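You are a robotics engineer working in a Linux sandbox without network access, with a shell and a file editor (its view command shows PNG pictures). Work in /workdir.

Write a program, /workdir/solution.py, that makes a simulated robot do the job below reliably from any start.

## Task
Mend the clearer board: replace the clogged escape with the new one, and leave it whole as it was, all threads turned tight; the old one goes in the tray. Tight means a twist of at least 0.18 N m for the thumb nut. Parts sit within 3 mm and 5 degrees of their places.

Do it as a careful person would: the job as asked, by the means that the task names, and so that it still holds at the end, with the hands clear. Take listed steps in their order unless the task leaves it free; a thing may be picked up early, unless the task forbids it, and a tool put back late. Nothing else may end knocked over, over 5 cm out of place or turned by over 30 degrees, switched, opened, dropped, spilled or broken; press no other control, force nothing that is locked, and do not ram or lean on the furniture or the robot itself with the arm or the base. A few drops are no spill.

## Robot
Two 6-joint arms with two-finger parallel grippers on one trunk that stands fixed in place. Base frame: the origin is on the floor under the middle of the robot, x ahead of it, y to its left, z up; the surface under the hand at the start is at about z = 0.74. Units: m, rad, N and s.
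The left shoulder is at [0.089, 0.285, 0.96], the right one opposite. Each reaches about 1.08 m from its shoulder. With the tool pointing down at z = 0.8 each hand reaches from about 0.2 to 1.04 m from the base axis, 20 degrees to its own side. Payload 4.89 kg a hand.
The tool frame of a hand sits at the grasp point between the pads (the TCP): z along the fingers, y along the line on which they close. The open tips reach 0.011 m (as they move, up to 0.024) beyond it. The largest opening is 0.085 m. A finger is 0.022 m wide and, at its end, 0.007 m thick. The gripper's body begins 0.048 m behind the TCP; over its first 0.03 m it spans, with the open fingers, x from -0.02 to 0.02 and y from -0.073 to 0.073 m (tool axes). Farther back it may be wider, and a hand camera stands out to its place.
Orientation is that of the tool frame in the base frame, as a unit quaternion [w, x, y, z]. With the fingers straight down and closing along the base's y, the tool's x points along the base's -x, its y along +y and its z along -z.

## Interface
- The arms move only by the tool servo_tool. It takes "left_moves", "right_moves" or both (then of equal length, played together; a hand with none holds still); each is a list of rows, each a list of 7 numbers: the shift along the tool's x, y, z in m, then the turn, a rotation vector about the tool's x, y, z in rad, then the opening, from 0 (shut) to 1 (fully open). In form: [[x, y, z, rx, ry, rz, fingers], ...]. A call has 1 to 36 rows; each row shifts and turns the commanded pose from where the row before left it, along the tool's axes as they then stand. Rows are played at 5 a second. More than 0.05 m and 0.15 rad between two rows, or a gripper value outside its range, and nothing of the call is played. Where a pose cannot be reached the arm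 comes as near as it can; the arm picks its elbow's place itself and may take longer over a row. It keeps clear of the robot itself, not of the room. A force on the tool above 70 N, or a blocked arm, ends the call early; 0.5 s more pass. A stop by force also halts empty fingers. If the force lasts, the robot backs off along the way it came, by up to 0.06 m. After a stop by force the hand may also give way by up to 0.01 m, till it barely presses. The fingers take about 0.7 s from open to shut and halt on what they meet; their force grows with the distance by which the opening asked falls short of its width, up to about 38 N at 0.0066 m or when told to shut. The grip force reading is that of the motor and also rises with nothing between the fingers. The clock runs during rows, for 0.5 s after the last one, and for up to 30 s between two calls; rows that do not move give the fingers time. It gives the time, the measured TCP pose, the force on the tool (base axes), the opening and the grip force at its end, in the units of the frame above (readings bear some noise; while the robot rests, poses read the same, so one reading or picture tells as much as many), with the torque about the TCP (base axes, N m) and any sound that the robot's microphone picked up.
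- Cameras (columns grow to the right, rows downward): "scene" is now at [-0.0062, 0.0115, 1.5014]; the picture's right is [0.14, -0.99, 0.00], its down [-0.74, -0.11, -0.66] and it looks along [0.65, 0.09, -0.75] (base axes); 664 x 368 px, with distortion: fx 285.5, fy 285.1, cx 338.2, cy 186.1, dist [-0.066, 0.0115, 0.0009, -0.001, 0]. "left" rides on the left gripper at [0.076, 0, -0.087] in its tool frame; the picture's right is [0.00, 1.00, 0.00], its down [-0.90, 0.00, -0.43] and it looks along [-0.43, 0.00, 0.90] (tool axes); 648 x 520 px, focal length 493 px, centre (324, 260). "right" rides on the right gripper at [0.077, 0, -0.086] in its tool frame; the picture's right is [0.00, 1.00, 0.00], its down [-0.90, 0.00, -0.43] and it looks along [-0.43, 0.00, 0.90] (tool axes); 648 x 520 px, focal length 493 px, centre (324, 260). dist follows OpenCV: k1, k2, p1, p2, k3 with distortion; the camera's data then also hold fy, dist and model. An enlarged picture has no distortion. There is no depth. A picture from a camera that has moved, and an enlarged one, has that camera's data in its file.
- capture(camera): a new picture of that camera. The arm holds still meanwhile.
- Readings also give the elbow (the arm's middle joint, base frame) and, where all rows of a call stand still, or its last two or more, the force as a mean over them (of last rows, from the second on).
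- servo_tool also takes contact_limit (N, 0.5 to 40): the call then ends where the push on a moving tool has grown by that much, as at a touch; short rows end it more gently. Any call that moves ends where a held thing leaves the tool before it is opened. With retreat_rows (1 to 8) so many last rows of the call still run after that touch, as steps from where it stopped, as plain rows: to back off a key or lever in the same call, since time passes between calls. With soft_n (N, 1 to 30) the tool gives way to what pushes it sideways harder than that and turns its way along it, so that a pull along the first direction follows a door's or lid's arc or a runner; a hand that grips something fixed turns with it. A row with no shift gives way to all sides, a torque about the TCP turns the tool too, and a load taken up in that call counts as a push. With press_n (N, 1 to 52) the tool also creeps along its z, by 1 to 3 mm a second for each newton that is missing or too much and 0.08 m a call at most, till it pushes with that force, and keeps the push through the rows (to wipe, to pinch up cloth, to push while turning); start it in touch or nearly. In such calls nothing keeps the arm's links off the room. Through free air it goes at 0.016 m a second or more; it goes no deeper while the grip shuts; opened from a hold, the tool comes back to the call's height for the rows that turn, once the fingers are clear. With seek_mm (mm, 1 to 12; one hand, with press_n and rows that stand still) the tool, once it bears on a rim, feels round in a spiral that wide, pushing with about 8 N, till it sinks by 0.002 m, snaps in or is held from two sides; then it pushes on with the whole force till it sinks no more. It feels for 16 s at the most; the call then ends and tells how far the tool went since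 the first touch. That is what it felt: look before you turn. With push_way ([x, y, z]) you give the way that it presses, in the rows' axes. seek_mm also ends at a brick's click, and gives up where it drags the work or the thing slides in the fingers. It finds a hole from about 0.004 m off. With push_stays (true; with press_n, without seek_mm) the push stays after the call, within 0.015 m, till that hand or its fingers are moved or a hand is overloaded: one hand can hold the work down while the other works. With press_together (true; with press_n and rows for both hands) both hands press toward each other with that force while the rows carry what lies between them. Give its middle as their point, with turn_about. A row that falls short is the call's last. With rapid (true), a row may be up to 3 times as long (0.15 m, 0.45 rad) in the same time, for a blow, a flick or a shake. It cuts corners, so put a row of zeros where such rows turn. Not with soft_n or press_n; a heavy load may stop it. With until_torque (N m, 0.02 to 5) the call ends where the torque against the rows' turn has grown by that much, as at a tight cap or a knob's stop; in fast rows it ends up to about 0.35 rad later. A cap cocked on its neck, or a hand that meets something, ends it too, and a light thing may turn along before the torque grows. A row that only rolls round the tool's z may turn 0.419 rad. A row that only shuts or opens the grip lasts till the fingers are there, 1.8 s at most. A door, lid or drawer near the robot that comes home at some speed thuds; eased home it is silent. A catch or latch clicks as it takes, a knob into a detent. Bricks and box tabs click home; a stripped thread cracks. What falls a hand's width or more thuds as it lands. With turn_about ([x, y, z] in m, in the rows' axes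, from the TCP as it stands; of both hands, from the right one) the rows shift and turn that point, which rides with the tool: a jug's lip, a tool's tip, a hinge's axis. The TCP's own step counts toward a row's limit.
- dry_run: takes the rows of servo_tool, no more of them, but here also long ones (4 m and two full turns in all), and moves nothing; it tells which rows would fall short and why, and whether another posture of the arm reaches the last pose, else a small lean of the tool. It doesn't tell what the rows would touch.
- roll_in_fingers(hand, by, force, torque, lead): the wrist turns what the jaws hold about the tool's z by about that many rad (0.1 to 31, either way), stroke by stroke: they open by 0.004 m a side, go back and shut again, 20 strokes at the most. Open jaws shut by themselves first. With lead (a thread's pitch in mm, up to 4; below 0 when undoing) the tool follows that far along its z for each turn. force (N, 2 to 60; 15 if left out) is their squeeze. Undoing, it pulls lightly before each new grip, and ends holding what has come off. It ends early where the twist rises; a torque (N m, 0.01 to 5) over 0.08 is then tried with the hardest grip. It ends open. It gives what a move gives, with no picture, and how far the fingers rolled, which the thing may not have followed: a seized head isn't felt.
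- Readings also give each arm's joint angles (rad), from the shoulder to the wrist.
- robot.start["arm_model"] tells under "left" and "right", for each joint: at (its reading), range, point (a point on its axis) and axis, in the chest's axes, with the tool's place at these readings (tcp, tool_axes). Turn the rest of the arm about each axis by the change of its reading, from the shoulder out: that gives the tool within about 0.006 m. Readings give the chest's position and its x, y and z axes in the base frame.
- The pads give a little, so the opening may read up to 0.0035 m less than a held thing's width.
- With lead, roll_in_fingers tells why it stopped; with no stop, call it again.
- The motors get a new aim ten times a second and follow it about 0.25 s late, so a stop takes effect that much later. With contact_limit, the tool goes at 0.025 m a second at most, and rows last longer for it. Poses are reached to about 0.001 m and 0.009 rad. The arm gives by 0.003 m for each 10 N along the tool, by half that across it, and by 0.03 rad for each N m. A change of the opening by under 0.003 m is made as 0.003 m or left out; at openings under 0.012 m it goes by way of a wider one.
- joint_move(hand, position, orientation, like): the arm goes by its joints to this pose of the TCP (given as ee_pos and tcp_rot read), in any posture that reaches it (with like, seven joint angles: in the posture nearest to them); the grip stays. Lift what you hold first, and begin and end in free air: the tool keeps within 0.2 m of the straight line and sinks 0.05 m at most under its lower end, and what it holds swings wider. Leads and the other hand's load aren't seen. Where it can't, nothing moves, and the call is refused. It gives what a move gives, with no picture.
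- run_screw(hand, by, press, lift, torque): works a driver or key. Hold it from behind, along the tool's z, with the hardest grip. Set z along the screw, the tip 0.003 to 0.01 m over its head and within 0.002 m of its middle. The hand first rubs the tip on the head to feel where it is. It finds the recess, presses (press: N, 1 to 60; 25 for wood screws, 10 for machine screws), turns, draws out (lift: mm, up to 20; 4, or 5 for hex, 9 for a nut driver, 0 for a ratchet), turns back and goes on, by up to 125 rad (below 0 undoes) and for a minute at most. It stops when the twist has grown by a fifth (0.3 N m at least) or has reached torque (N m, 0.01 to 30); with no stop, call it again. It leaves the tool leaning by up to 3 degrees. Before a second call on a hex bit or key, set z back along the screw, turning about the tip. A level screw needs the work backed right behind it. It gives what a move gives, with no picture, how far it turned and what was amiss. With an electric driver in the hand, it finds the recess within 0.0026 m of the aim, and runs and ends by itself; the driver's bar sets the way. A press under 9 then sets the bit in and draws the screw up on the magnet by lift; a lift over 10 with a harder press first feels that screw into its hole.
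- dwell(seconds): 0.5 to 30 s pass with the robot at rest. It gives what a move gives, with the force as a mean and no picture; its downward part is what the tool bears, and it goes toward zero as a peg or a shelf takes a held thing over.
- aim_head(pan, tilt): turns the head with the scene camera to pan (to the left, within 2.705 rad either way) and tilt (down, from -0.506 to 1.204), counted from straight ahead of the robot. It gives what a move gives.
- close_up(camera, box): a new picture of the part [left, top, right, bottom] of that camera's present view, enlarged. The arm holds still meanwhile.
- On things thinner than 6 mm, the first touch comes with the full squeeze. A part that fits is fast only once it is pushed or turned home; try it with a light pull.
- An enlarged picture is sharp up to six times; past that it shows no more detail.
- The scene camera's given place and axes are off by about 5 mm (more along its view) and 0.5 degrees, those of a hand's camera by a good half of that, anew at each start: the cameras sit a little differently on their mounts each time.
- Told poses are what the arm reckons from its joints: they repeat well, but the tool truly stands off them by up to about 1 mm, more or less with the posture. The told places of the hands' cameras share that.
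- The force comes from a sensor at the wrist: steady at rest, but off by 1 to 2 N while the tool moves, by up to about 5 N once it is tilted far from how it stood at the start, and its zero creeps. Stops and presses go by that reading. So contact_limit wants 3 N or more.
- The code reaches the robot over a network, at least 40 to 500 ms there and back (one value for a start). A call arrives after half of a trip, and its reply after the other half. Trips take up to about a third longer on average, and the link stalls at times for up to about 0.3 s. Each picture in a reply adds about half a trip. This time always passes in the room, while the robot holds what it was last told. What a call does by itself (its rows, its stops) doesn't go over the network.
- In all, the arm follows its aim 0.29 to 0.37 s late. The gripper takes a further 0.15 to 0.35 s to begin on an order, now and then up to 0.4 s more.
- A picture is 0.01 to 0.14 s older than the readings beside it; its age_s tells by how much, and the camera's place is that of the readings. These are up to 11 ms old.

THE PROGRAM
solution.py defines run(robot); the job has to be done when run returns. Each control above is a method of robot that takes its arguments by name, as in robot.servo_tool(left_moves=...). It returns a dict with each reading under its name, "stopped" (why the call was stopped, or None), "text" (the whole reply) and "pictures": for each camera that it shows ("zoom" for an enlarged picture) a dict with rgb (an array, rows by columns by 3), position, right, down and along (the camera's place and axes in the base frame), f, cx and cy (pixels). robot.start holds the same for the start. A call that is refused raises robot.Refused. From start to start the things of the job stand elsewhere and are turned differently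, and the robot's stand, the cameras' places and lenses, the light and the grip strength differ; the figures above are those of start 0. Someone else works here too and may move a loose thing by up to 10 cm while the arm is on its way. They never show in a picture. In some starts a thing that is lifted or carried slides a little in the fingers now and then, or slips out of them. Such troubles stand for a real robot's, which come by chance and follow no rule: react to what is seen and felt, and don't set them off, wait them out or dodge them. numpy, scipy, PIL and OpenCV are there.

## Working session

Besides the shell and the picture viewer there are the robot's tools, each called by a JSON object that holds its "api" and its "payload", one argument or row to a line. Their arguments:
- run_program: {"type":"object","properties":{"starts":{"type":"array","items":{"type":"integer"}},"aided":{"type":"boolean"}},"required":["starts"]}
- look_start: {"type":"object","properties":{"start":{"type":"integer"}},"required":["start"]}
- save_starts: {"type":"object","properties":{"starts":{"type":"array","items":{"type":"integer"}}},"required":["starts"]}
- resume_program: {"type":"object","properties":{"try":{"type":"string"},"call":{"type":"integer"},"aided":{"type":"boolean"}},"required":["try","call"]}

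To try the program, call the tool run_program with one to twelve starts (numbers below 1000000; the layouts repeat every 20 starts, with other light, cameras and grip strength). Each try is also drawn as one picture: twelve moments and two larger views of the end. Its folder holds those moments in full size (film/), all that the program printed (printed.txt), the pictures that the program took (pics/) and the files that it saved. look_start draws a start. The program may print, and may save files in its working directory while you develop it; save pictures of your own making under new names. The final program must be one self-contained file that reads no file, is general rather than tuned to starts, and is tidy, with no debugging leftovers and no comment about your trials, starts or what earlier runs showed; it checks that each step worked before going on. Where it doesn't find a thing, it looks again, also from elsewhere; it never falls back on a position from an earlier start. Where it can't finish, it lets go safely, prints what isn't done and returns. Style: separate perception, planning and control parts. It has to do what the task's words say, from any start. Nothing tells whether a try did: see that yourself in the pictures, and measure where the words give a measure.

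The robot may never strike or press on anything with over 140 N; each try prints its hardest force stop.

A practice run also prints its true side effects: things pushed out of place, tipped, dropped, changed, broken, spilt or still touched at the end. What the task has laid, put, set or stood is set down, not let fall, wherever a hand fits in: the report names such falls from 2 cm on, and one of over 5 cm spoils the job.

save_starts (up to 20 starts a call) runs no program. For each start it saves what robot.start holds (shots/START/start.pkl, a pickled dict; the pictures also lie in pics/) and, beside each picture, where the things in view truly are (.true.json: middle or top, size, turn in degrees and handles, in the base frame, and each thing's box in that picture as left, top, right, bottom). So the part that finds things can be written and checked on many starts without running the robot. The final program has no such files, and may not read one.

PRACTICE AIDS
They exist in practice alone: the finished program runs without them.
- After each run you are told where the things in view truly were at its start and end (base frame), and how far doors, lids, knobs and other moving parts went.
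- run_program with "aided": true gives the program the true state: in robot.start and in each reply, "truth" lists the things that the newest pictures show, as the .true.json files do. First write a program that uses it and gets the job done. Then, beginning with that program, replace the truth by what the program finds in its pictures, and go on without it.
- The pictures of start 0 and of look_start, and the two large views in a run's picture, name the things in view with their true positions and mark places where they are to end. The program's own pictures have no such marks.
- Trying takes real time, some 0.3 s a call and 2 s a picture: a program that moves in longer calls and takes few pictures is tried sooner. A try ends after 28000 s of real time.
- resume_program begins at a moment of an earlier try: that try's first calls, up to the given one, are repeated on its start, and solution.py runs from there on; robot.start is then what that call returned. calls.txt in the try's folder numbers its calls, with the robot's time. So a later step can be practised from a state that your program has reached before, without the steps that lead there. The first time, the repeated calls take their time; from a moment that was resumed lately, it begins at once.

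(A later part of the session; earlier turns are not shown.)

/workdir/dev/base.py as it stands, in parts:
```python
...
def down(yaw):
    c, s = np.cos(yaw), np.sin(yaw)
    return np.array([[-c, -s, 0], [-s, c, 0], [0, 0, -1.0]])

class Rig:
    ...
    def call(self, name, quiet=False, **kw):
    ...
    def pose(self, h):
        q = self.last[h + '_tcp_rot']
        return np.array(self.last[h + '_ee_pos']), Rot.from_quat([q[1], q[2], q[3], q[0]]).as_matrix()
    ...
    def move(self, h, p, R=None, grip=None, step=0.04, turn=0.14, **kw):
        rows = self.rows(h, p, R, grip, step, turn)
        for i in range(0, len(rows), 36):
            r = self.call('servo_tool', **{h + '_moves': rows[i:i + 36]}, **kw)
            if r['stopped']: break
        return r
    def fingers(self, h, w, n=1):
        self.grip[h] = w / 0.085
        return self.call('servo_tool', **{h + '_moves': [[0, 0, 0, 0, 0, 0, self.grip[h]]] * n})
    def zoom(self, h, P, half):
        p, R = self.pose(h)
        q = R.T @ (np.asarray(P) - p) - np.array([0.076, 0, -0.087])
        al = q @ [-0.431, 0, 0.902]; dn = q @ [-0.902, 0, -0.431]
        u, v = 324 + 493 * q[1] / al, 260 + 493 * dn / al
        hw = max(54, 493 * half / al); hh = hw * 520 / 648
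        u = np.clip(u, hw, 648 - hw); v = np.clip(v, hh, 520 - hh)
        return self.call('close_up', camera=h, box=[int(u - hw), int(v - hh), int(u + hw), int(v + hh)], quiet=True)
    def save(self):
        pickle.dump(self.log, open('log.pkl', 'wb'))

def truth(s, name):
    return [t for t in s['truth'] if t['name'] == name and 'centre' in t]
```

```bash
cd /workdir/dev; tail -3 ../runs/008_start0/calls.txt; cat > e7.py <<'EOF'
def run(robot):
    g = Rig(robot)
    h = 'left'
    def cap(h): g.call('capture', camera=h)
    def roll(a, lead, w, step=0.41, still=0, **kw):
        n = int(np.ceil(abs(a) / step))
        g.grip[h] = w / 0.085
        return g.call('servo_tool', left_moves=[[0, 0, lead * a / n / 2 / np.pi, 0, 0, a / n, w / 0.085]] * n + [[0, 0, 0, 0, 0, 0, w / 0.085]] * still, **kw)
    g.fingers(h, 0.036)
    g.call('servo_tool', left_moves=[[0, 0, -0.003, 0, 0, 0, g.grip[h]]])
    g.call('dwell', seconds=0.5, quiet=True); print(g.last['left_ft_torque'])
    g.fingers(h, 0.0)
    cap(h)
    for k in range(24):
        r = roll(0.1, 0, 0.0)
        if k % 4 == 3: cap(h)
    print(r['text'])
    g.save()
EOF
cat base.py e7.py > ../solution.py
```

```text
242 552.9 s servo_tool
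243 554.0 s servo_tool
244 554.4 s capture
```

{"api": "resume_program", "payload": {
  "try": "008_start0",
  "call": 243,
  "aided": true
}}

```text
start 0: the program ran to its end; ended at 593 s after 35 calls; force stops 0; side effects: cb nut0 is still touched; picture: runs/009_start0/film.png
truly, at the start (base frame, m): clearer board middle [0.672, 0.137, 0.761], turned -74.0 degrees; new escape middle [0.768, 0.486, 0.748], turned 28.0 degrees; perforated cover middle [0.672, 0.137, 0.778], turned -74.0 degrees; thumb nut middle [0.659, 0.185, 0.78], turned -74.0 degrees; thumb nut middle [0.685, 0.089, 0.78], turned -74.0 degrees; clogged escape middle [0.672, 0.137, 0.762], turned -74.0 degrees; tray top [0.83, -0.271, 0.744], turned -110.0 degrees; tray middle [0.83, -0.271, 0.756], turned -110.0 degrees
truly, at the end (base frame, m): clearer board middle [0.633, 0.141, 0.762], turned -118.0 degrees; new escape middle [0.633, 0.141, 0.763], turned -119.0 degrees; perforated cover middle [0.633, 0.141, 0.779], turned -119.0 degrees; thumb nut middle [0.657, 0.185, 0.78], turned -114.0 degrees; thumb nut middle [0.566, 0.017, 0.762], turned -161.0 degrees; clogged escape middle [0.83, -0.271, 0.752], turned 160.0 degrees; tray top [0.83, -0.271, 0.744], turned -110.0 degrees; separator middle [0.725, -0.761, 0.792], turned 0.0 degrees; leaflet middle [0.996, 0.142, 0.873], turned -91.0 degrees; separator middle [0.725, -0.796, 0.792], turned 0.0 degrees; separator middle [0.725, -0.829, 0.792], turned 0.0 degrees; comb section middle [0.569, -0.942, 0.794], turned -92.0 degrees; comb section middle [0.651, -0.942, 0.794], turned -87.0 degrees; tray middle [0.83, -0.271, 0.756], turned -110.0 degrees
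0.0256 37.5 j7 0.654 stop:  []
21 servo_tool t 577.2 left [0.6565, 0.1857, 0.7984] yaw 0.387 F [0.5, -0.2, -0.6] T [0.01, 0.04, 0.3] w 0.026 37.8 j7 0.552 stop:  []
22 servo_tool t 578.5 left [0.6565, 0.1857, 0.7979] yaw 0.287 F [0.8, -0.4, 0.3] T [0.01, 0.12, 0.18] w 0.0256 37.3 j7 0.45 stop:  []
23 servo_tool t 580.6 left [0.6564, 0.1857, 0.7984] yaw 0.180 F [0.7, -0.2, -1.4] T [0.09, 0.07, -0.02] w 0.0256 37.9 j7 0.344 stop:  []
24 servo_tool t 581.8 left [0.6569, 0.1859, 0.7989] yaw 0.078 F [0.7, 0.3, -1.2] T [-0.01, 0.01, 0.19] w 0.0252 37.9 j7 0.244 stop:  []
26 servo_tool t 583.5 left [0.657, 0.1859, 0.7982] yaw -0.014 F [0.9, -0.2, -1.3] T [0.04, 0.01, 0.15] w 0.0248 37.6 j7 0.15 stop:  []
27 servo_tool t 584.7 left [0.6572, 0.1859, 0.7984] yaw -0.118 F [0.7, 0.2, -1.9] T [0.09, -0.06, 0.14] w 0.0252 38.5 j7 0.045 stop:  []
28 servo_tool t 586.0 left [0.6569, 0.1854, 0.7984] yaw -0.220 F [0.8, 0.2, -1.2] T [0.09, -0.03, 0.08] w 0.0252 37.9 j7 -0.054 stop:  []
29 servo_tool t 587.2 left [0.6568, 0.1861, 0.7983] yaw -0.315 F [0.6, -0.2, -1.6] T [0.14, -0.14, 0.1] w 0.0252 38.4 j7 -0.152 stop:  []
31 servo_tool t 588.9 left [0.6572, 0.1851, 0.7986] yaw -0.415 F [0.7, -0.1, -1.2] T [0.06, -0.09, 0.16] w 0.0252 37.6 j7 -0.25 stop:  []
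32 servo_tool t 590.0 left [0.6573, 0.1852, 0.7987] yaw -0.516 F [-0.1, 0.2, -1.3] T [0.06, -0.22, 0.09] w 0.0252 37.7 j7 -0.351 stop:  []
33 servo_tool t 591.2 left [0.6564, 0.1849, 0.7987] yaw -0.614 F [0.4, -0.7, -1.8] T [0.18, -0.18, 0.12] w 0.0252 37.5 j7 -0.447 stop:  []
34 servo_tool t 592.4 left [0.6565, 0.1859, 0.7981] yaw -0.718 F [1.1, -0.2, -0.6] T [-0.04, 0.2, 0.16] w 0.0252 37.8 j7 -0.552 stop:  []
time_s: 592.4
left_ee_pos: [0.6565, 0.1859, 0.7981]
left_tcp_rot: [0.001, 0.351, 0.936, 0.001]
left_ft_force: [1.1, -0.2, -0.6]
left_ft_torque: [-0.04, 0.2, 0.16]
left_grip_width: 0.0252
left_grasp_force: 37.8
left_joint angles: [0.164, 0.604, 0.0, 1.726, 2.334, 1.573, -0.552]
left_elbow: [0.2969, 0.3741, 1.3099]
right_ee_pos: [0.5504, -0.5498, 0.9509]
right_tcp_rot: [0.0, 0.0, 1.0, 0.001]
right_ft_force: [-1.1, -0.4, 0.6]
right_ft_torque: [0.04, -0.18, 0.01]
right_grip_width: 0.0853
right_grasp_force: 0.0
right_joint angles: [-0.527, 0.108, 0.0, 1.967, 2.075, 1.569, -0.527]
right_elbow: [0.1028, -0.4371, 1.383]
left joints allow a turn about the tool's z of: [2.443, -3.491]
chest position: [0.0002, -0.0001, 0.96]
chest axes: [[1.0, 0.0, -0.0001], [0.0, 1.0, 0.0], [0.0001, 0.0, 1.0]]
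head pan, tilt: [0.143, 0.848]
```

```bash
cd /workdir; d=$(ls -d runs/* | tail -1); cut -c1-200 $d/printed.txt | head -28
```

```text
1 servo_tool t 555.6 left [0.6564, 0.1856, 0.796] yaw 1.676 F [0.0, -0.2, -0.9] T [0.03, -0.02, 0.01] w 0.0364 0.0 j7 1.84 stop:  []
2 servo_tool t 556.8 left [0.6562, 0.1855, 0.799] yaw 1.676 F [0.4, 0.5, -0.5] T [-0.06, 0.04, 0.01] w 0.0364 0.1 j7 1.84 stop:  []
[0.0, 0.02, 0.0]
4 servo_tool t 559.9 left [0.6562, 0.1855, 0.7991] yaw 1.677 F [1.4, 0.1, -0.5] T [-0.01, 0.2, 0.04] w 0.0256 38.2 j7 1.84 stop:  []
6 servo_tool t 561.6 left [0.6562, 0.1856, 0.7991] yaw 1.588 F [0.1, -0.3, -0.8] T [0.07, 0.0, 0.35] w 0.026 37.3 j7 1.751 stop:  []
7 servo_tool t 562.8 left [0.6562, 0.1856, 0.799] yaw 1.485 F [0.0, 0.2, 0.1] T [-0.02, -0.06, 0.25] w 0.026 38.1 j7 1.648 stop:  []
8 servo_tool t 563.9 left [0.6562, 0.1856, 0.799] yaw 1.384 F [0.2, 0.0, 0.1] T [0.02, -0.04, 0.15] w 0.0256 37.2 j7 1.546 stop:  []
9 servo_tool t 565.1 left [0.6562, 0.1856, 0.799] yaw 1.283 F [0.2, -0.1, -0.2] T [0.03, 0.0, 0.14] w 0.0252 37.8 j7 1.445 stop:  []
11 servo_tool t 566.8 left [0.6563, 0.1856, 0.799] yaw 1.191 F [0.9, 0.0, -0.4] T [0.0, 0.03, 0.37] w 0.0252 37.8 j7 1.354 stop:  []
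12 servo_tool t 568.0 left [0.6563, 0.1857, 0.799] yaw 1.097 F [0.6, -0.1, -0.1] T [0.07, 0.05, 0.46] w 0.0256 37.1 j7 1.258 stop:  []
13 servo_tool t 569.1 left [0.6563, 0.1857, 0.7989] yaw 0.990 F [0.7, 0.4, -0.3] T [-0.06, 0.07, 0.34] w 0.026 37.5 j7 1.154 stop:  []
14 servo_tool t 570.3 left [0.6563, 0.1857, 0.7989] yaw 0.887 F [0.4, -0.3, -0.4] T [0.0, -0.06, 0.25] w 0.026 38.2 j7 1.049 stop:  []
16 servo_tool t 572.0 left [0.6563, 0.1856, 0.7989] yaw 0.778 F [0.2, 0.4, -0.2] T [-0.08, 0.01, 0.13] w 0.0256 37.5 j7 0.942 stop:  []
17 servo_tool t 573.2 left [0.6563, 0.1856, 0.7988] yaw 0.683 F [0.4, 0.2, 0.1] T [-0.03, 0.04, 0.13] w 0.0252 37.6 j7 0.846 stop:  []
18 servo_tool t 574.4 left [0.6563, 0.1856, 0.7988] yaw 0.593 F [-0.2, -0.4, 0.3] T [0.02, -0.05, 0.4] w 0.0252 37.8 j7 0.756 stop:  []
19 servo_tool t 575.5 left [0.6563, 0.1856, 0.7987] yaw 0.491 F [0.5, 0.2, -0.3] T [-0.05, 0.04, 0.37] w 0.0256 37.5 j7 0.654 stop:  []
21 servo_tool t 577.2 left [0.6565, 0.1857, 0.7984] yaw 0.387 F [0.5, -0.2, -0.6] T [0.01, 0.04, 0.3] w 0.026 37.8 j7 0.552 stop:  []
22 servo_tool t 578.5 left [0.6565, 0.1857, 0.7979] yaw 0.287 F [0.8, -0.4, 0.3] T [0.01, 0.12, 0.18] w 0.0256 37.3 j7 0.45 stop:  []
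23 servo_tool t 580.6 left [0.6564, 0.1857, 0.7984] yaw 0.180 F [0.7, -0.2, -1.4] T [0.09, 0.07, -0.02] w 0.0256 37.9 j7 0.344 stop:  []
24 servo_tool t 581.8 left [0.6569, 0.1859, 0.7989] yaw 0.078 F [0.7, 0.3, -1.2] T [-0.01, 0.01, 0.19] w 0.0252 37.9 j7 0.244 stop:  []
26 servo_tool t 583.5 left [0.657, 0.1859, 0.7982] yaw -0.014 F [0.9, -0.2, -1.3] T [0.04, 0.01, 0.15] w 0.0248 37.6 j7 0.15 stop:  []
27 servo_tool t 584.7 left [0.6572, 0.1859, 0.7984] yaw -0.118 F [0.7, 0.2, -1.9] T [0.09, -0.06, 0.14] w 0.0252 38.5 j7 0.045 stop:  []
28 servo_tool t 586.0 left [0.6569, 0.1854, 0.7984] yaw -0.220 F [0.8, 0.2, -1.2] T [0.09, -0.03, 0.08] w 0.0252 37.9 j7 -0.054 stop:  []
29 servo_tool t 587.2 left [0.6568, 0.1861, 0.7983] yaw -0.315 F [0.6, -0.2, -1.6] T [0.14, -0.14, 0.1] w 0.0252 38.4 j7 -0.152 stop:  []
31 servo_tool t 588.9 left [0.6572, 0.1851, 0.7986] yaw -0.415 F [0.7, -0.1, -1.2] T [0.06, -0.09, 0.16] w 0.0252 37.6 j7 -0.25 stop:  []
32 servo_tool t 590.0 left [0.6573, 0.1852, 0.7987] yaw -0.516 F [-0.1, 0.2, -1.3] T [0.06, -0.22, 0.09] w 0.0252 37.7 j7 -0.351 stop:  []
33 servo_tool t 591.2 left [0.6564, 0.1849, 0.7987] yaw -0.614 F [0.4, -0.7, -1.8] T [0.18, -0.18, 0.12] w 0.0252 37.5 j7 -0.447 stop:  []
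34 servo_tool t 592.4 left [0.6565, 0.1859, 0.7981] yaw -0.718 F [1.1, -0.2, -0.6] T [-0.04, 0.2, 0.16] w 0.0252 37.8 j7 -0.552 stop:  []
```

```bash
cd /workdir; cat > dev/vis.py <<'EOF'
import json, numpy as np, cv2
from PIL import Image
def load(f):
    j = json.load(open(f.replace('.png', '.json')))
    j = {k: (np.array(v) if isinstance(v, list) else v) for k, v in j.items()}
    j['rgb'] = np.array(Image.open(f).convert('RGB'))
    return j
def ortho(j, c, yaw, half, res):
    xs = np.arange(-half[0], half[0] + res / 2, res); ys = np.arange(-half[1], half[1] + res / 2, res)
    X, Y = np.meshgrid(xs, ys)
    ex = np.array([np.cos(yaw), np.sin(yaw), 0]); ey = np.array([np.sin(yaw), -np.cos(yaw), 0])
    P = np.array(c) + X[..., None] * ex + Y[..., None] * ey - j['position']
    z = P @ j['along']
    u = j['cx'] + j['f'] * (P @ j['right']) / z; v = j['cy'] + j['f'] * (P @ j['down']) / z
    return cv2.remap(j['rgb'], u.astype(np.float32), v.astype(np.float32), cv2.INTER_CUBIC)
EOF
cat > /tmp/a.py <<'EOF'
import sys, glob; sys.path.insert(0,'dev')
from vis import *
ims=[ortho(load(f),[0.6565,0.1856,0.772],np.radians(-73),(0.07,0.07),0.0004) for f in sorted(glob.glob('runs/008_start0/pics/*.png'))[-1:]+sorted(glob.glob('runs/009_start0/pics/*.png'))]
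Image.fromarray(np.vstack([np.hstack(ims[:4]),np.hstack(ims[4:8])])).save('pics/m.png')
EOF
python3 /tmp/a.py
```

```text
(no output)
```

View /workdir/pics/m.png

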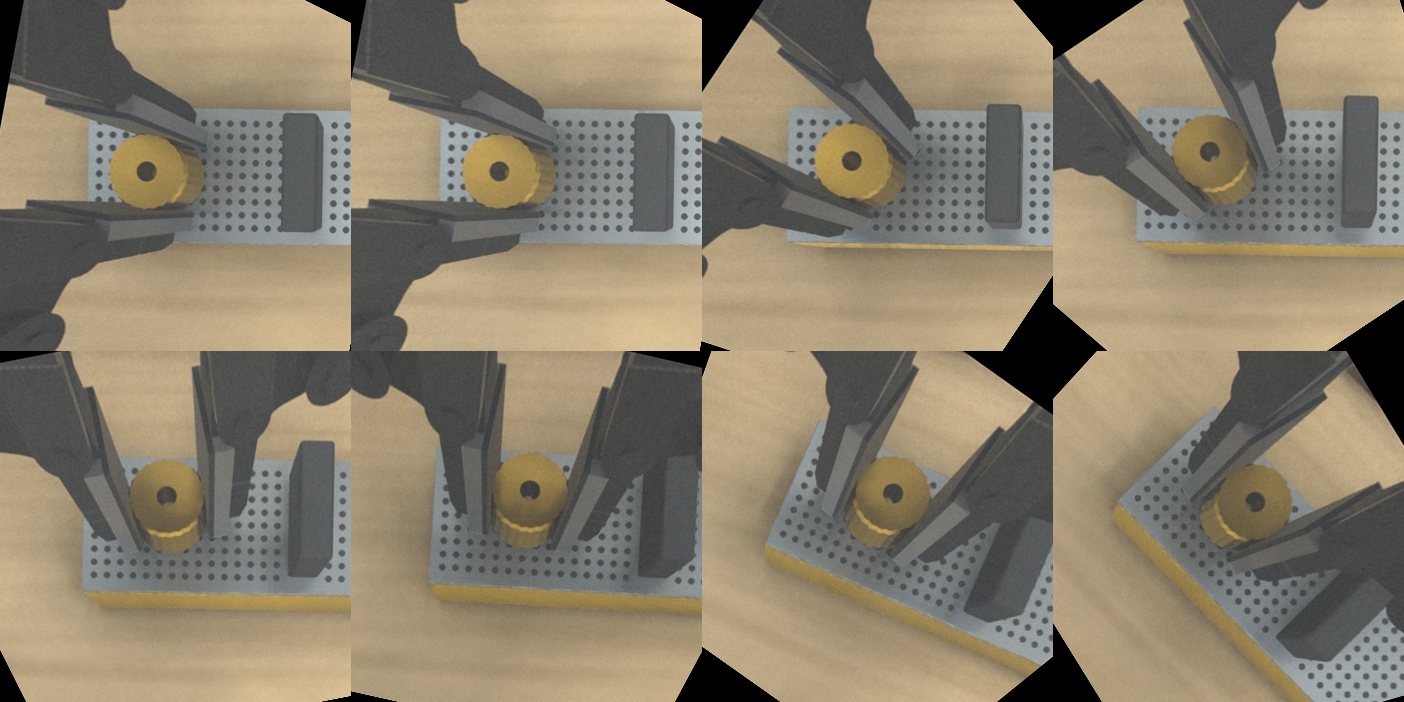

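```bash
cd /workdir/dev; cat > e8.py <<'EOF'
def run(robot):
    g = Rig(robot)
    h = 'left'
    def roll(a, lead, w, step=0.41, still=0, **kw):
        n = int(np.ceil(abs(a) / step))
        g.grip[h] = w / 0.085
        return g.call('servo_tool', left_moves=[[0, 0, lead * a / n / 2 / np.pi, 0, 0, a / n, w / 0.085]] * n + [[0, 0, 0, 0, 0, 0, w / 0.085]] * still, **kw)
    for k in range(10):
        r = roll(0.05, 0, 0.0)
    g.call('capture', camera=h)
EOF
cat base.py e8.py > ../solution.py
```

```text
(no output)
```

{"api": "resume_program", "payload": {
  "try": "008_start0",
  "call": 243,
  "aided": true
}}

```text
start 0: the program ran to its end; ended at 566 s after 11 calls; force stops 0; side effects: cb cover is still touched; cb nut0 is still touched; picture: runs/010_start0/film.png
truly, at the start (base frame, m): clearer board middle [0.672, 0.137, 0.761], turned -74.0 degrees; new escape middle [0.768, 0.486, 0.748], turned 28.0 degrees; perforated cover middle [0.672, 0.137, 0.778], turned -74.0 degrees; thumb nut middle [0.659, 0.185, 0.78], turned -74.0 degrees; thumb nut middle [0.685, 0.089, 0.78], turned -74.0 degrees; clogged escape middle [0.672, 0.137, 0.762], turned -74.0 degrees; tray top [0.83, -0.271, 0.744], turned -110.0 degrees; tray middle [0.83, -0.271, 0.756], turned -110.0 degrees
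truly, at the end (base frame, m): clearer board middle [0.67, 0.138, 0.761], turned -73.0 degrees; new escape middle [0.67, 0.137, 0.762], turned -74.0 degrees; perforated cover middle [0.67, 0.138, 0.778], turned -74.0 degrees; thumb nut middle [0.656, 0.186, 0.78], turned -87.0 degrees; thumb nut middle [0.709, 0.002, 0.762], turned -117.0 degrees; clogged escape middle [0.83, -0.271, 0.752], turned 160.0 degrees; tray top [0.83, -0.271, 0.744], turned -110.0 degrees; separator middle [0.725, -0.761, 0.792], turned 0.0 degrees; leaflet middle [0.996, 0.142, 0.873], turned -91.0 degrees; separator middle [0.725, -0.796, 0.792], turned 0.0 degrees; separator middle [0.725, -0.829, 0.792], turned 0.0 degrees; comb section middle [0.569, -0.942, 0.794], turned -92.0 degrees; comb section middle [0.651, -0.942, 0.794], turned -87.0 degrees; tray middle [0.83, -0.271, 0.756], turned -110.0 degrees
1 servo_tool t 555.2 left [0.6564, 0.1857, 0.796] yaw 1.639 F [0.7, -0.1, 0.2] T [0.07, 0.31, 0.22] w 0.0256 38.6 j7 1.801 stop:  []
2 servo_tool t 556.4 left [0.6563, 0.1857, 0.796] yaw 1.591 F [1.4, -0.2, -0.3] T [0.0, -0.08, 0.25] w 0.0256 37.7 j7 1.752 stop:  []
3 servo_tool t 557.5 left [0.6562, 0.1857, 0.796] yaw 1.540 F [1.3, -0.5, 0.0] T [0.09, 0.11, 0.27] w 0.0256 37.9 j7 1.703 stop:  []
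4 servo_tool t 558.7 left [0.6561, 0.1857, 0.796] yaw 1.490 F [-0.2, 0.5, 0.9] T [-0.02, 0.29, 0.29] w 0.0256 37.8 j7 1.651 stop:  []
5 servo_tool t 559.9 left [0.6561, 0.1858, 0.796] yaw 1.442 F [-0.5, 0.2, 1.8] T [-0.04, 0.12, 0.3] w 0.0256 38.2 j7 1.604 stop:  []
6 servo_tool t 561.1 left [0.6566, 0.1859, 0.796] yaw 1.392 F [0.3, 0.0, -0.2] T [0.05, 0.2, 0.34] w 0.0256 37.7 j7 1.555 stop:  []
7 servo_tool t 562.2 left [0.6565, 0.1859, 0.7959] yaw 1.340 F [1.5, -0.3, 0.1] T [0.08, 0.19, 0.32] w 0.0256 38.1 j7 1.503 stop:  []
8 servo_tool t 563.4 left [0.6565, 0.1859, 0.7959] yaw 1.290 F [-0.4, -0.1, 0.8] T [0.05, 0.15, 0.38] w 0.0256 37.9 j7 1.452 stop:  []
9 servo_tool t 564.6 left [0.6564, 0.1859, 0.7959] yaw 1.243 F [-0.4, -0.2, 1.5] T [0.05, 0.18, 0.33] w 0.0256 37.7 j7 1.405 stop:  []
10 servo_tool t 565.8 left [0.6564, 0.186, 0.7959] yaw 1.194 F [-0.2, 2.7, -0.1] T [0.0, 0.06, 0.32] w 0.0256 38.2 j7 1.356 stop:  []
```

```bash
cd /workdir/dev; cat > e9.py <<'EOF'
def run(robot):
    g = Rig(robot)
    h = 'left'
    g.fingers(h, 0.036)
    g.call('servo_tool', left_moves=[[0, 0, -0.003, 0, 0, 0, g.grip[h]]])
    r = g.call('roll_in_fingers', hand=h, by=3, force=20, torque=0.3, lead=1)
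    r = g.call('roll_in_fingers', hand=h, by=3, force=20, torque=0.3, lead=1)
    g.call('capture', camera=h)
EOF
cat base.py e9.py > ../solution.py
```

```text
(no output)
```

{"api": "resume_program", "payload": {
  "try": "008_start0",
  "call": 243,
  "aided": true
}}

```text
start 0: the program ran to its end; ended at 586 s after 5 calls; force stops 0; side effects: none; picture: runs/011_start0/film.png
truly, at the start (base frame, m): clearer board middle [0.672, 0.137, 0.761], turned -74.0 degrees; new escape middle [0.768, 0.486, 0.748], turned 28.0 degrees; perforated cover middle [0.672, 0.137, 0.778], turned -74.0 degrees; thumb nut middle [0.659, 0.185, 0.78], turned -74.0 degrees; thumb nut middle [0.685, 0.089, 0.78], turned -74.0 degrees; clogged escape middle [0.672, 0.137, 0.762], turned -74.0 degrees; tray top [0.83, -0.271, 0.744], turned -110.0 degrees; tray middle [0.83, -0.271, 0.756], turned -110.0 degrees
truly, at the end (base frame, m): clearer board middle [0.67, 0.138, 0.761], turned -73.0 degrees; new escape middle [0.67, 0.137, 0.762], turned -74.0 degrees; perforated cover middle [0.67, 0.138, 0.778], turned -74.0 degrees; thumb nut middle [0.656, 0.185, 0.78], turned -68.0 degrees; thumb nut middle [0.709, 0.002, 0.762], turned -116.0 degrees; clogged escape middle [0.83, -0.271, 0.752], turned 160.0 degrees; tray top [0.83, -0.271, 0.744], turned -110.0 degrees; separator middle [0.725, -0.761, 0.792], turned 0.0 degrees; leaflet middle [0.996, 0.142, 0.873], turned -91.0 degrees; separator middle [0.725, -0.796, 0.792], turned 0.0 degrees; separator middle [0.725, -0.829, 0.792], turned 0.0 degrees; comb section middle [0.569, -0.942, 0.794], turned -92.0 degrees; comb section middle [0.651, -0.942, 0.794], turned -87.0 degrees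; tray middle [0.83, -0.271, 0.756], turned -110.0 degrees
1 servo_tool t 555.6 left [0.6564, 0.1856, 0.796] yaw 1.676 F [0.0, -0.2, -0.9] T [0.03, -0.02, 0.01] w 0.0364 0.0 j7 1.84 stop:  []
2 servo_tool t 556.8 left [0.6562, 0.1855, 0.799] yaw 1.676 F [0.4, 0.5, -0.5] T [-0.06, 0.04, 0.01] w 0.0364 0.1 j7 1.84 stop:  []
3 roll_in_fingers t 572.4 left [0.6561, 0.1855, 0.7989] yaw 1.148 F [0.5, 0.2, -0.4] T [-0.01, 0.06, 0.01] w 0.0384 0.1 j7 1.311 stop: the twist at the wrist rose to the torque asked for ['fingers rolled: 0.471', 'strokes: 2', 'stopped: the twist at the wrist rose to the torque asked for']
4 roll_in_fingers t 585.2 left [0.6559, 0.1855, 0.7989] yaw 1.108 F [0.1, -0.2, 0.0] T [0.05, -0.01, 0.01] w 0.0384 0.2 j7 1.271 stop: the twist at the wrist rose to the torque asked for ['fingers rolled: 0.0', 'strokes: 2', 'stopped: the twist at the wrist rose to the torque asked for']
```

```bash
cd /workdir/dev; cat > e10.py <<'EOF'
def run(robot):
    g = Rig(robot)
    def cap(h): g.call('capture', camera=h)
    b = truth(robot.start, 'clearer board')[0]
    yaw = np.radians(b['yaw'] + 90); c = np.array(b['centre']) * [1, 1, 0]
    ex = np.array([np.cos(yaw), np.sin(yaw), 0]); ey = np.array([-np.sin(yaw), np.cos(yaw), 0]); ez = np.array([0, 0, 1.0])
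    def at(x, y, z): return c + x * ex + y * ey + z * ez
    g.move('right', [0.5, -0.52, 1.0], down(0))
    g.move('left', [0.5, 0.6, 1.0], down(0))
    g.call('aim_head', pan=0.05, tilt=0.88, quiet=True)
    cap('scene')
    g.call('close_up', camera='scene', box=[130, 90, 360, 290])
    g.call('close_up', camera='scene', box=[320, 90, 550, 290])
    h = 'left'
    n = truth(robot.start, 'new escape')[0]
    p = np.array(n['centre']) * [1, 1, 0]
    g.move(h, p + [0.03, 0, 0.95], down(0)); cap(h)
    ny = (np.radians(n['yaw']) + np.pi / 2) % np.pi - np.pi / 2
    g.move(h, p + [0.02 * np.cos(ny), 0.02 * np.sin(ny), 0.85], down(ny)); cap(h)
    g.move(h, at(0.03, 0, 0.95), down(yaw)); cap(h)
    for dy, z in [(0, 0.85), (1.5, 0.85), (0, 0.83), (-1.5, 0.85), (-2.6, 0.85), (-1.5, 0.85)]:
        g.move(h, at(0, 0, z), down(yaw + dy)); cap(h)
    g.move(h, at(0, 0, 0.85), down(yaw)); cap(h)
    for rv in [(0.35, 0, 0), (-0.35, 0, 0), (0, 0.35, 0), (0, -0.35, 0)]:
        R = down(yaw) @ Rot.from_rotvec(rv).as_matrix()
        g.move(h, at(0, 0, 0.772) - R[:, 2] * 0.08, R); cap(h)
    g.move(h, at(0, 0.05, 0.83), down(yaw), grip=0.45); cap(h)
    g.zoom(h, at(0, 0.05, 0.787), 0.02)
    rng = np.random.default_rng(1)
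    cmd = np.zeros(3); p0 = g.pose(h)[0]
    for k in range(40):
        d = rng.normal(size=3) * [0.0005, 0.0005, 0.0005] if k % 5 else np.array([0, 0, 0.01 * (1 if k % 10 == 0 else -1)])
        cmd += d
        g.call('servo_tool', left_moves=[[*map(float, down(yaw).T @ d), 0, 0, 0, g.grip[h]]], quiet=True)
        print('d', np.round(d * 1e3, 1), 'err', np.round((g.pose(h)[0] - p0 - cmd) * 1e3, 1), 'yaw', round(g.yaw(h) - yaw, 3))
    g.move(h, at(0, 0.05, 0.9), down(yaw), grip=1)
    g.move('left', [0.5, 0.6, 1.0], down(0))
    h = 'right'
    t = truth(robot.start, 'tray')[0]
    p = np.array(t['centre']) * [1, 1, 0]
    g.move(h, p + [0.04, 0, 0.99], down(0)); cap(h)
    g.move(h, p + [0.0, 0, 0.93], down(np.radians(t['yaw'] + 180))); cap(h)
    for dy, z in [(0, 0.85), (1.5, 0.85), (0, 0.83), (-1.5, 0.85)]:
        g.move(h, at(0, 0, z), down(yaw + dy)); cap(h)
    g.save()
EOF
cat base.py e10.py > ../solution.py
```

```text
(no output)
```

{"api": "run_program", "payload": {
  "starts": [14,3,17,12],
  "aided": true
}}

```text
start 14: the program ran to its end; ended at 114 s after 91 calls; force stops 0; side effects: none; picture: runs/012_start14/film.png
truly, at the start (base frame, m): clearer board middle [0.763, 0.132, 0.761], turned -98.0 degrees; new escape middle [0.662, 0.443, 0.748], turned -12.0 degrees; perforated cover middle [0.763, 0.132, 0.778], turned -98.0 degrees; thumb nut middle [0.77, 0.182, 0.78], turned -98.0 degrees; thumb nut middle [0.756, 0.083, 0.78], turned -98.0 degrees; clogged escape middle [0.763, 0.132, 0.762], turned -98.0 degrees; tray top [0.671, -0.233, 0.744], turned -84.0 degrees; tray middle [0.671, -0.233, 0.756], turned -84.0 degrees
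truly, at the end (base frame, m): clearer board middle [0.763, 0.132, 0.761], turned -98.0 degrees; new escape middle [0.662, 0.443, 0.748], turned -12.0 degrees; perforated cover middle [0.763, 0.132, 0.778], turned -98.0 degrees; thumb nut middle [0.77, 0.182, 0.78], turned -98.0 degrees; thumb nut middle [0.756, 0.083, 0.78], turned -98.0 degrees; clogged escape middle [0.763, 0.132, 0.762], turned -98.0 degrees; leaflet middle [1.063, 0.223, 0.873], turned -84.0 degrees
aw -0.005
d [-0.2  0.1  0.1] err [ 0.2 -0.1  0. ] yaw -0.005
d [ 1.1 -0.6 -0.2] err [0.2 0.5 0.1] yaw -0.005
d [1.  0.3 0.3] err [ 0.1  0.5 -0.2] yaw -0.005
d [  0.   0. -10.] err [0.7 0.4 0.5] yaw -0.005
d [-0.3 -0.8  0.1] err [0.6 0.1 0.3] yaw -0.005
d [ 0.1 -0.6 -0.3] err [ 0.4 -0.2  0.5] yaw -0.005
d [-0.  -0.5 -0. ] err [0.5 0.3 0.6] yaw -0.005
d [ 0.   0.  -0.3] err [-0.1  0.3  0.4] yaw -0.005
d [ 0.  0. 10.] err [-0.1  0.3  0.3] yaw -0.005
d [0.3 0.4 0.2] err [-0.3 -0.1  0.3] yaw -0.005
d [-0.4  0.4 -0.3] err [ 0.1 -0.5  0.5] yaw -0.005
d [ 0.4 -0.5  0.5] err [-0.4  0.1  0.1] yaw -0.005
d [-0.  -0.6 -0.2] err [-0.2 -1.1  0.2] yaw -0.005
d [  0.   0. -10.] err [-0.3 -0.3  0.3] yaw -0.005
d [ 0.   0.1 -0.5] err [-0.2 -0.2 -0.1] yaw -0.005
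d [-0.6  0.1 -0.2] err [ 0.4 -0.3  0. ] yaw -0.005
d [ 0.1  0.4 -0.8] err [ 0.3  0.3 -0. ] yaw -0.005
d [ 0.1  0.6 -0.1] err [ 0.1 -0.3  0.1] yaw -0.005
d [ 0.  0. 10.] err [-0.4 -0.4  0.2] yaw -0.005
d [-0.4  0.4  0.1] err [-0.3 -0.   0.2] yaw -0.005
d [ 0.4 -0.2 -0.7] err [ 0.2 -0.  -0.2] yaw -0.005
d [-0.1 -0.2  0.4] err [-0.   0.1 -0.1] yaw -0.005
d [ 0.1 -0.8 -0.6] err [-0.2 -0.2  0.4] yaw -0.005
d [  0.   0. -10.] err [-0.2 -0.2  0.5] yaw -0.005
d [ 0.4  0.3 -0.3] err [-0.9 -0.4  0.7] yaw -0.005
d [-0.   0.2  0.2] err [-0.9 -0.7  0.4] yaw -0.005
d [ 0.4  0.1 -0. ] err [-0.2  0.2  0.3] yaw -0.005
d [-0.1  0.5 -1.1] err [ 0.  -0.6  0.6] yaw -0.005
78 servo_tool t 90.7 left [0.7699, 0.182, 0.8995] yaw -0.140 F [0.4, -0.3, -0.6] T [0.04, 0.07, -0.01] w 0.0853 0.1 j7 0.003 stop:  []
79 servo_tool t 94.2 left [0.4995, 0.5994, 0.9993] yaw -0.002 F [0.4, -0.3, 0.9] T [0.07, 0.06, 0.0] w 0.0853 0.1 j7 -0.677 stop:  []
80 servo_tool t 96.8 right [0.7112, -0.2328, 0.9899] yaw -0.000 F [0.5, 0.2, -0.4] T [-0.03, 0.05, 0.0] w 0.0853 0.1 j7 0.08 stop:  []
82 servo_tool t 100.2 right [0.6709, -0.2334, 0.9299] yaw 1.674 F [0.1, -0.1, -0.1] T [0.02, 0.02, 0.01] w 0.0853 0.0 j7 -1.59 stop:  []
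84 servo_tool t 103.8 right [0.7628, 0.1325, 0.8522] yaw -0.138 F [-0.3, -0.2, 0.0] T [0.02, -0.05, 0.0] w 0.0853 0.1 j7 0.653 stop:  []
86 servo_tool t 107.0 right [0.763, 0.1324, 0.8492] yaw 1.361 F [-0.3, 0.7, -0.5] T [-0.09, -0.05, 0.0] w 0.0853 0.1 j7 -0.845 stop:  []
88 servo_tool t 110.2 right [0.7627, 0.1326, 0.8302] yaw -0.144 F [0.2, 1.3, 0.1] T [-0.2, 0.02, 0.0] w 0.0853 0.1 j7 0.658 stop:  []
90 servo_tool t 113.4 right [0.7627, 0.1315, 0.8506] yaw -1.634 F [0.1, 0.6, 0.4] T [-0.09, 0.01, -0.01] w 0.0853 0.0 j7 2.149 stop:  []

start 3: the program ran to its end; ended at 100 s after 91 calls; force stops 0; side effects: none; picture: runs/012_start3/film.png
truly, at the start (base frame, m): clearer board middle [0.422, 0.051, 0.761], turned -90.0 degrees; new escape middle [0.59, 0.446, 0.748], turned -25.0 degrees; perforated cover middle [0.422, 0.051, 0.778], turned -90.0 degrees; thumb nut middle [0.422, 0.101, 0.78], turned -90.0 degrees; thumb nut middle [0.422, 0.001, 0.78], turned -90.0 degrees; clogged escape middle [0.422, 0.051, 0.762], turned -90.0 degrees; tray top [0.606, -0.273, 0.744], turned -98.0 degrees; tray middle [0.606, -0.273, 0.756], turned -98.0 degrees; leaflet middle [0.843, 0.062, 0.873], turned -77.0 degrees; clay plant pot middle [0.9, -0.39, 0.81], turned -98.0 degrees
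truly, at the end (base frame, m): clearer board middle [0.422, 0.051, 0.761], turned -90.0 degrees; new escape middle [0.59, 0.446, 0.748], turned -25.0 degrees; perforated cover middle [0.422, 0.051, 0.778], turned -90.0 degrees; thumb nut middle [0.422, 0.101, 0.78], turned -90.0 degrees; thumb nut middle [0.422, 0.001, 0.78], turned -90.0 degrees; clogged escape middle [0.422, 0.051, 0.762], turned -90.0 degrees; tray top [0.606, -0.273, 0.744], turned -98.0 degrees; tray middle [0.606, -0.273, 0.756], turned -98.0 degrees; leaflet middle [0.843, 0.062, 0.873], turned -77.0 degrees
-0.002
d [-0.2  0.1  0.1] err [-0.2 -0.1  0.5] yaw -0.002
d [ 1.1 -0.6 -0.2] err [-0.5 -0.2 -0.1] yaw -0.002
d [1.  0.3 0.3] err [-0.6  0.4  0.6] yaw -0.002
d [  0.   0. -10.] err [-0.6  0.2  0.1] yaw -0.002
d [-0.3 -0.8  0.1] err [-0.5 -0.1  0.1] yaw -0.002
d [ 0.1 -0.6 -0.3] err [-0.4 -0.5  0.5] yaw -0.002
d [-0.  -0.5 -0. ] err [-0.4 -0.   0.5] yaw -0.002
d [ 0.   0.  -0.3] err [-0.4 -0.1  0.7] yaw -0.002
d [ 0.  0. 10.] err [-0.3  0.2  0.3] yaw -0.002
d [0.3 0.4 0.2] err [-0.6 -0.2  0.1] yaw -0.002
d [-0.4  0.4 -0.3] err [-0.2 -0.6  0.3] yaw -0.002
d [ 0.4 -0.5  0.5] err [-0.7 -0.  -0.1] yaw -0.002
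d [-0.  -0.6 -0.2] err [-0.6  0.6  0. ] yaw -0.002
d [  0.   0. -10.] err [-0.9  0.4  0.5] yaw -0.002
d [ 0.   0.1 -0.5] err [-0.7  0.4 -0.1] yaw -0.002
d [-0.6  0.1 -0.2] err [-0.1  0.2  0.1] yaw -0.002
d [ 0.1  0.4 -0.8] err [-0.1 -0.2 -0. ] yaw -0.002
d [ 0.1  0.6 -0.1] err [-0.5  0.3 -0.2] yaw -0.002
d [ 0.  0. 10.] err [-0.3  0.1  0.6] yaw -0.002
d [-0.4  0.4  0.1] err [ 0.  -0.3  0.3] yaw -0.002
d [ 0.4 -0.2 -0.7] err [-0.6 -0.1  0.2] yaw -0.002
d [-0.1 -0.2  0.4] err [-0.2  0.4  0.6] yaw -0.002
d [ 0.1 -0.8 -0.6] err [-0.3 -0.2  0.4] yaw -0.002
d [  0.   0. -10.] err [-1.2 -0.2  0.7] yaw -0.002
d [ 0.4  0.3 -0.3] err [-0.6 -0.3  0.1] yaw -0.002
d [-0.   0.2  0.2] err [-0.4  0.4 -0.3] yaw -0.002
d [ 0.4  0.1 -0. ] err [-0.7  0.3 -0.1] yaw -0.002
d [-0.1  0.5 -1.1] err [-0.7 -0.2  1. ] yaw -0.002
78 servo_tool t 77.1 left [0.4221, 0.1008, 0.8995] yaw 0.006 F [-0.2, 0.3, -0.5] T [-0.02, -0.04, -0.01] w 0.0852 0.0 j7 0.447 stop:  []
79 servo_tool t 80.5 left [0.5013, 0.5996, 1.001] yaw -0.004 F [0.2, -0.6, -0.1] T [0.09, 0.03, -0.01] w 0.0852 0.1 j7 -0.677 stop:  []
80 servo_tool t 83.7 right [0.6462, -0.2743, 0.9898] yaw -0.000 F [1.0, 0.0, 0.5] T [0.0, 0.12, -0.01] w 0.0852 0.0 j7 0.019 stop:  []
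82 servo_tool t 87.5 right [0.6059, -0.2722, 0.931] yaw 1.428 F [1.5, 0.3, 0.1] T [-0.03, 0.18, 0.01] w 0.0852 0.1 j7 -1.401 stop:  []
84 servo_tool t 90.6 right [0.4209, 0.0503, 0.8475] yaw 0.004 F [0.6, -0.4, 1.0] T [0.07, 0.09, 0.01] w 0.0852 0.0 j7 0.686 stop:  []
86 servo_tool t 93.6 right [0.422, 0.0507, 0.8504] yaw 1.499 F [0.2, 0.0, 1.0] T [0.01, 0.03, 0.01] w 0.0852 0.1 j7 -0.81 stop:  []
88 servo_tool t 96.6 right [0.4226, 0.0509, 0.829] yaw -0.004 F [0.8, -0.9, 0.7] T [0.16, 0.11, 0.01] w 0.0852 0.1 j7 0.689 stop:  []
90 servo_tool t 99.6 right [0.4217, 0.0507, 0.8501] yaw -1.496 F [0.2, -0.7, 0.2] T [0.11, 0.04, 0.0] w 0.0852 0.2 j7 2.182 stop:  []

start 17: the program ran to its end; ended at 128 s after 91 calls; force stops 0; side effects: none; picture: runs/012_start17/film.png
truly, at the start (base frame, m): clearer board middle [0.618, -0.069, 0.761], turned -107.0 degrees; new escape middle [0.524, 0.3, 0.748], turned -159.0 degrees; perforated cover middle [0.618, -0.069, 0.778], turned -107.0 degrees; thumb nut middle [0.633, -0.021, 0.78], turned -107.0 degrees; thumb nut middle [0.603, -0.117, 0.78], turned -107.0 degrees; clogged escape middle [0.618, -0.069, 0.762], turned -107.0 degrees; tray top [0.597, -0.448, 0.744], turned -80.0 degrees; tray middle [0.597, -0.448, 0.756], turned -80.0 degrees; leaflet middle [0.958, -0.184, 0.873], turned -95.0 degrees; clay plant pot middle [1.0, -0.54, 0.81], turned -98.0 degrees
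truly, at the end (base frame, m): clearer board middle [0.618, -0.069, 0.761], turned -107.0 degrees; new escape middle [0.524, 0.3, 0.748], turned -159.0 degrees; perforated cover middle [0.618, -0.069, 0.778], turned -107.0 degrees; thumb nut middle [0.633, -0.021, 0.78], turned -107.0 degrees; thumb nut middle [0.603, -0.117, 0.78], turned -107.0 degrees; clogged escape middle [0.618, -0.069, 0.762], turned -107.0 degrees; tray top [0.597, -0.448, 0.744], turned -80.0 degrees; leaflet middle [0.958, -0.184, 0.873], turned -95.0 degrees; tray middle [0.597, -0.448, 0.756], turned -80.0 degrees
0.1  0.1] err [-0.1  0.7 -0.8] yaw -0.004
d [ 1.1 -0.6 -0.2] err [-0.2  0.4 -0.4] yaw -0.004
d [1.  0.3 0.3] err [-0.1  0.  -0.8] yaw -0.004
d [  0.   0. -10.] err [-0.2 -0.2  0.1] yaw -0.004
d [-0.3 -0.8  0.1] err [ 0.   0.7 -0. ] yaw -0.004
d [ 0.1 -0.6 -0.3] err [-0.   0.3  0.3] yaw -0.004
d [-0.  -0.5 -0. ] err [0.  0.8 0.4] yaw -0.004
d [ 0.   0.  -0.3] err [ 0.1  0.  -0.3] yaw -0.004
d [ 0.  0. 10.] err [-0.   0.1 -0.6] yaw -0.004
d [0.3 0.4 0.2] err [-0.2 -0.3 -0.5] yaw -0.004
d [-0.4  0.4 -0.3] err [ 0.3  0.4 -0.2] yaw -0.004
d [ 0.4 -0.5  0.5] err [-0.2 -0.1 -0.6] yaw -0.004
d [-0.  -0.6 -0.2] err [-0.   0.6 -0.5] yaw -0.004
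d [  0.   0. -10.] err [0.1 0.7 0.2] yaw -0.004
d [ 0.   0.1 -0.5] err [-0.2  0.5 -0.5] yaw -0.004
d [-0.6  0.1 -0.2] err [ 0.4  0.4 -0.3] yaw -0.004
d [ 0.1  0.4 -0.8] err [ 0.3 -0.1 -0.4] yaw -0.004
d [ 0.1  0.6 -0.1] err [ 0.4  0.4 -0.6] yaw -0.004
d [ 0.  0. 10.] err [ 0.   0.2 -0.1] yaw -0.004
d [-0.4  0.4  0.1] err [ 0.4 -0.2 -0.1] yaw -0.004
d [ 0.4 -0.2 -0.7] err [ 0.1 -0.  -0.3] yaw -0.004
d [-0.1 -0.2  0.4] err [0.3 0.5 0.1] yaw -0.004
d [ 0.1 -0.8 -0.6] err [ 0.1  0.1 -0.1] yaw -0.004
d [  0.   0. -10.] err [ 0.1 -0.  -0.4] yaw -0.004
d [ 0.4  0.3 -0.3] err [-0.4 -0.3  0.2] yaw -0.004
d [-0.   0.2  0.2] err [-0.4 -0.6 -0.2] yaw -0.004
d [ 0.4  0.1 -0. ] err [0.3 0.5 0.1] yaw -0.004
d [-0.1  0.5 -1.1] err [0.3 0.1 0.2] yaw -0.004
78 servo_tool t 102.3 left [0.632, -0.021, 0.8995] yaw -0.291 F [-0.1, -0.4, -1.1] T [0.08, -0.02, -0.02] w 0.0852 0.1 j7 0.182 stop:  []
79 servo_tool t 106.6 left [0.5017, 0.6004, 0.9986] yaw -0.006 F [-0.3, 0.5, -0.7] T [-0.07, -0.03, -0.02] w 0.0852 0.1 j7 -0.682 stop:  []
80 servo_tool t 108.4 right [0.6374, -0.4484, 0.9898] yaw -0.006 F [-0.2, -0.1, -0.5] T [0.01, -0.04, -0.01] w 0.0852 0.0 j7 -0.276 stop:  []
82 servo_tool t 112.4 right [0.5972, -0.4492, 0.9302] yaw 1.745 F [0.0, 0.4, 0.7] T [-0.05, -0.01, 0.01] w 0.0852 0.0 j7 -2.051 stop:  []
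84 servo_tool t 116.9 right [0.6168, -0.0684, 0.8509] yaw -0.297 F [0.5, -0.2, 0.4] T [0.04, 0.05, -0.01] w 0.0852 0.1 j7 0.654 stop:  []
86 servo_tool t 120.5 right [0.6175, -0.0693, 0.8506] yaw 1.211 F [-0.1, -0.1, 0.3] T [0.01, -0.03, 0.0] w 0.0852 0.0 j7 -0.855 stop:  []
88 servo_tool t 124.1 right [0.6181, -0.069, 0.8293] yaw -0.301 F [-0.3, 0.0, 0.1] T [0.0, -0.05, 0.0] w 0.0852 0.1 j7 0.658 stop:  []
90 servo_tool t 127.8 right [0.618, -0.0691, 0.8506] yaw -1.796 F [0.0, 0.2, -0.6] T [-0.03, -0.01, -0.01] w 0.0852 0.1 j7 2.152 stop:  []

start 12: the program ran to its end; ended at 130 s after 91 calls; force stops 0; side effects: none; picture: runs/012_start12/film.png
truly, at the start (base frame, m): clearer board middle [0.705, 0.032, 0.761], turned -80.0 degrees; new escape middle [0.684, 0.468, 0.748], turned 79.0 degrees; perforated cover middle [0.705, 0.032, 0.778], turned -80.0 degrees; thumb nut middle [0.696, 0.081, 0.78], turned -80.0 degrees; thumb nut middle [0.713, -0.018, 0.78], turned -80.0 degrees; clogged escape middle [0.705, 0.032, 0.762], turned -80.0 degrees; tray top [0.783, -0.332, 0.744], turned -94.0 degrees; tray middle [0.783, -0.332, 0.756], turned -94.0 degrees
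truly, at the end (base frame, m): clearer board middle [0.705, 0.032, 0.761], turned -80.0 degrees; new escape middle [0.684, 0.468, 0.748], turned 79.0 degrees; perforated cover middle [0.705, 0.032, 0.778], turned -80.0 degrees; thumb nut middle [0.696, 0.081, 0.78], turned -80.0 degrees; thumb nut middle [0.713, -0.018, 0.78], turned -80.0 degrees; clogged escape middle [0.705, 0.032, 0.762], turned -80.0 degrees; leaflet middle [1.025, 0.097, 0.873], turned -73.0 degrees
 0.1  0.1] err [-0.3  0.5  0.2] yaw -0.002
d [ 1.1 -0.6 -0.2] err [-0.3  0.1  0.6] yaw -0.002
d [1.  0.3 0.3] err [-0.4  0.8  0.3] yaw -0.002
d [  0.   0. -10.] err [-0.5  0.4  0.1] yaw -0.002
d [-0.3 -0.8  0.1] err [-0.2  0.5 -0.2] yaw -0.002
d [ 0.1 -0.6 -0.3] err [-0.2 -0.   0.3] yaw -0.002
d [-0.  -0.5 -0. ] err [-0.2  0.5  0.3] yaw -0.002
d [ 0.   0.  -0.3] err [-0.2  0.4  0.5] yaw -0.002
d [ 0.  0. 10.] err [-0.1  0.7  0.1] yaw -0.002
d [0.3 0.4 0.2] err [-0.4  0.3 -0. ] yaw -0.002
d [-0.4  0.4 -0.3] err [-0.  -0.1  0.2] yaw -0.002
d [ 0.4 -0.5  0.5] err [-0.5  0.5 -0.2] yaw -0.002
d [-0.  -0.6 -0.2] err [-0.4 -0.1  0.2] yaw -0.002
d [  0.   0. -10.] err [-0.4 -0.1  0.1] yaw -0.002
d [ 0.   0.1 -0.5] err [-0.3 -0.1 -0.2] yaw -0.002
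d [-0.6  0.1 -0.2] err [ 0.3 -0.2  0. ] yaw -0.002
d [ 0.1  0.4 -0.8] err [ 0.1  0.4 -0.1] yaw -0.002
d [ 0.1  0.6 -0.1] err [-0.1 -0.2  0. ] yaw -0.002
d [ 0.  0. 10.] err [-0.3  0.5  0.4] yaw -0.002
d [-0.4  0.4  0.1] err [0.1 0.1 0.3] yaw -0.002
d [ 0.4 -0.2 -0.7] err [-0.3  0.3  1. ] yaw -0.002
d [-0.1 -0.2  0.4] err [-0.2  0.5  0.6] yaw -0.002
d [ 0.1 -0.8 -0.6] err [-0.1  0.5  0. ] yaw -0.002
d [  0.   0. -10.] err [-0.   0.3  0.5] yaw -0.002
d [ 0.4  0.3 -0.3] err [ 0.4  0.1 -0. ] yaw -0.002
d [-0.   0.2  0.2] err [ 0.4 -0.2 -0.3] yaw -0.002
d [ 0.4  0.1 -0. ] err [-0.2  0.5  0.8] yaw -0.002
d [-0.1  0.5 -1.1] err [0.3 0.1 0.8] yaw -0.002
78 servo_tool t 103.3 left [0.6962, 0.0819, 0.8998] yaw 0.172 F [-0.9, 0.2, -0.3] T [-0.03, -0.12, 0.0] w 0.0852 0.1 j7 0.475 stop:  []
79 servo_tool t 107.4 left [0.4974, 0.5983, 1.0013] yaw 0.006 F [-0.1, 0.9, -0.6] T [-0.11, -0.02, -0.01] w 0.0852 0.0 j7 -0.672 stop:  []
80 servo_tool t 111.1 right [0.8229, -0.3345, 0.9899] yaw 0.002 F [-0.3, 0.0, -0.2] T [0.02, -0.04, 0.02] w 0.0852 0.1 j7 -0.065 stop:  []
82 servo_tool t 114.8 right [0.7827, -0.3319, 0.9312] yaw 1.493 F [0.3, -0.3, 0.1] T [0.08, 0.07, 0.02] w 0.0852 0.0 j7 -1.559 stop:  []
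84 servo_tool t 119.0 right [0.7039, 0.0327, 0.8496] yaw 0.176 F [-0.1, -0.5, -0.1] T [0.1, -0.05, 0.0] w 0.0852 0.0 j7 0.265 stop:  []
86 servo_tool t 122.6 right [0.705, 0.0327, 0.8492] yaw 1.678 F [0.0, -0.3, -0.1] T [0.07, 0.01, 0.01] w 0.0852 0.0 j7 -1.236 stop:  []
88 servo_tool t 126.2 right [0.7053, 0.0309, 0.8308] yaw 0.170 F [0.0, -0.2, -0.7] T [0.03, 0.03, 0.04] w 0.0852 0.0 j7 0.267 stop:  []
90 servo_tool t 129.8 right [0.7053, 0.0331, 0.8496] yaw -1.325 F [-0.1, 0.2, -0.3] T [-0.04, -0.04, 0.01] w 0.0852 0.2 j7 1.766 stop:  []
```

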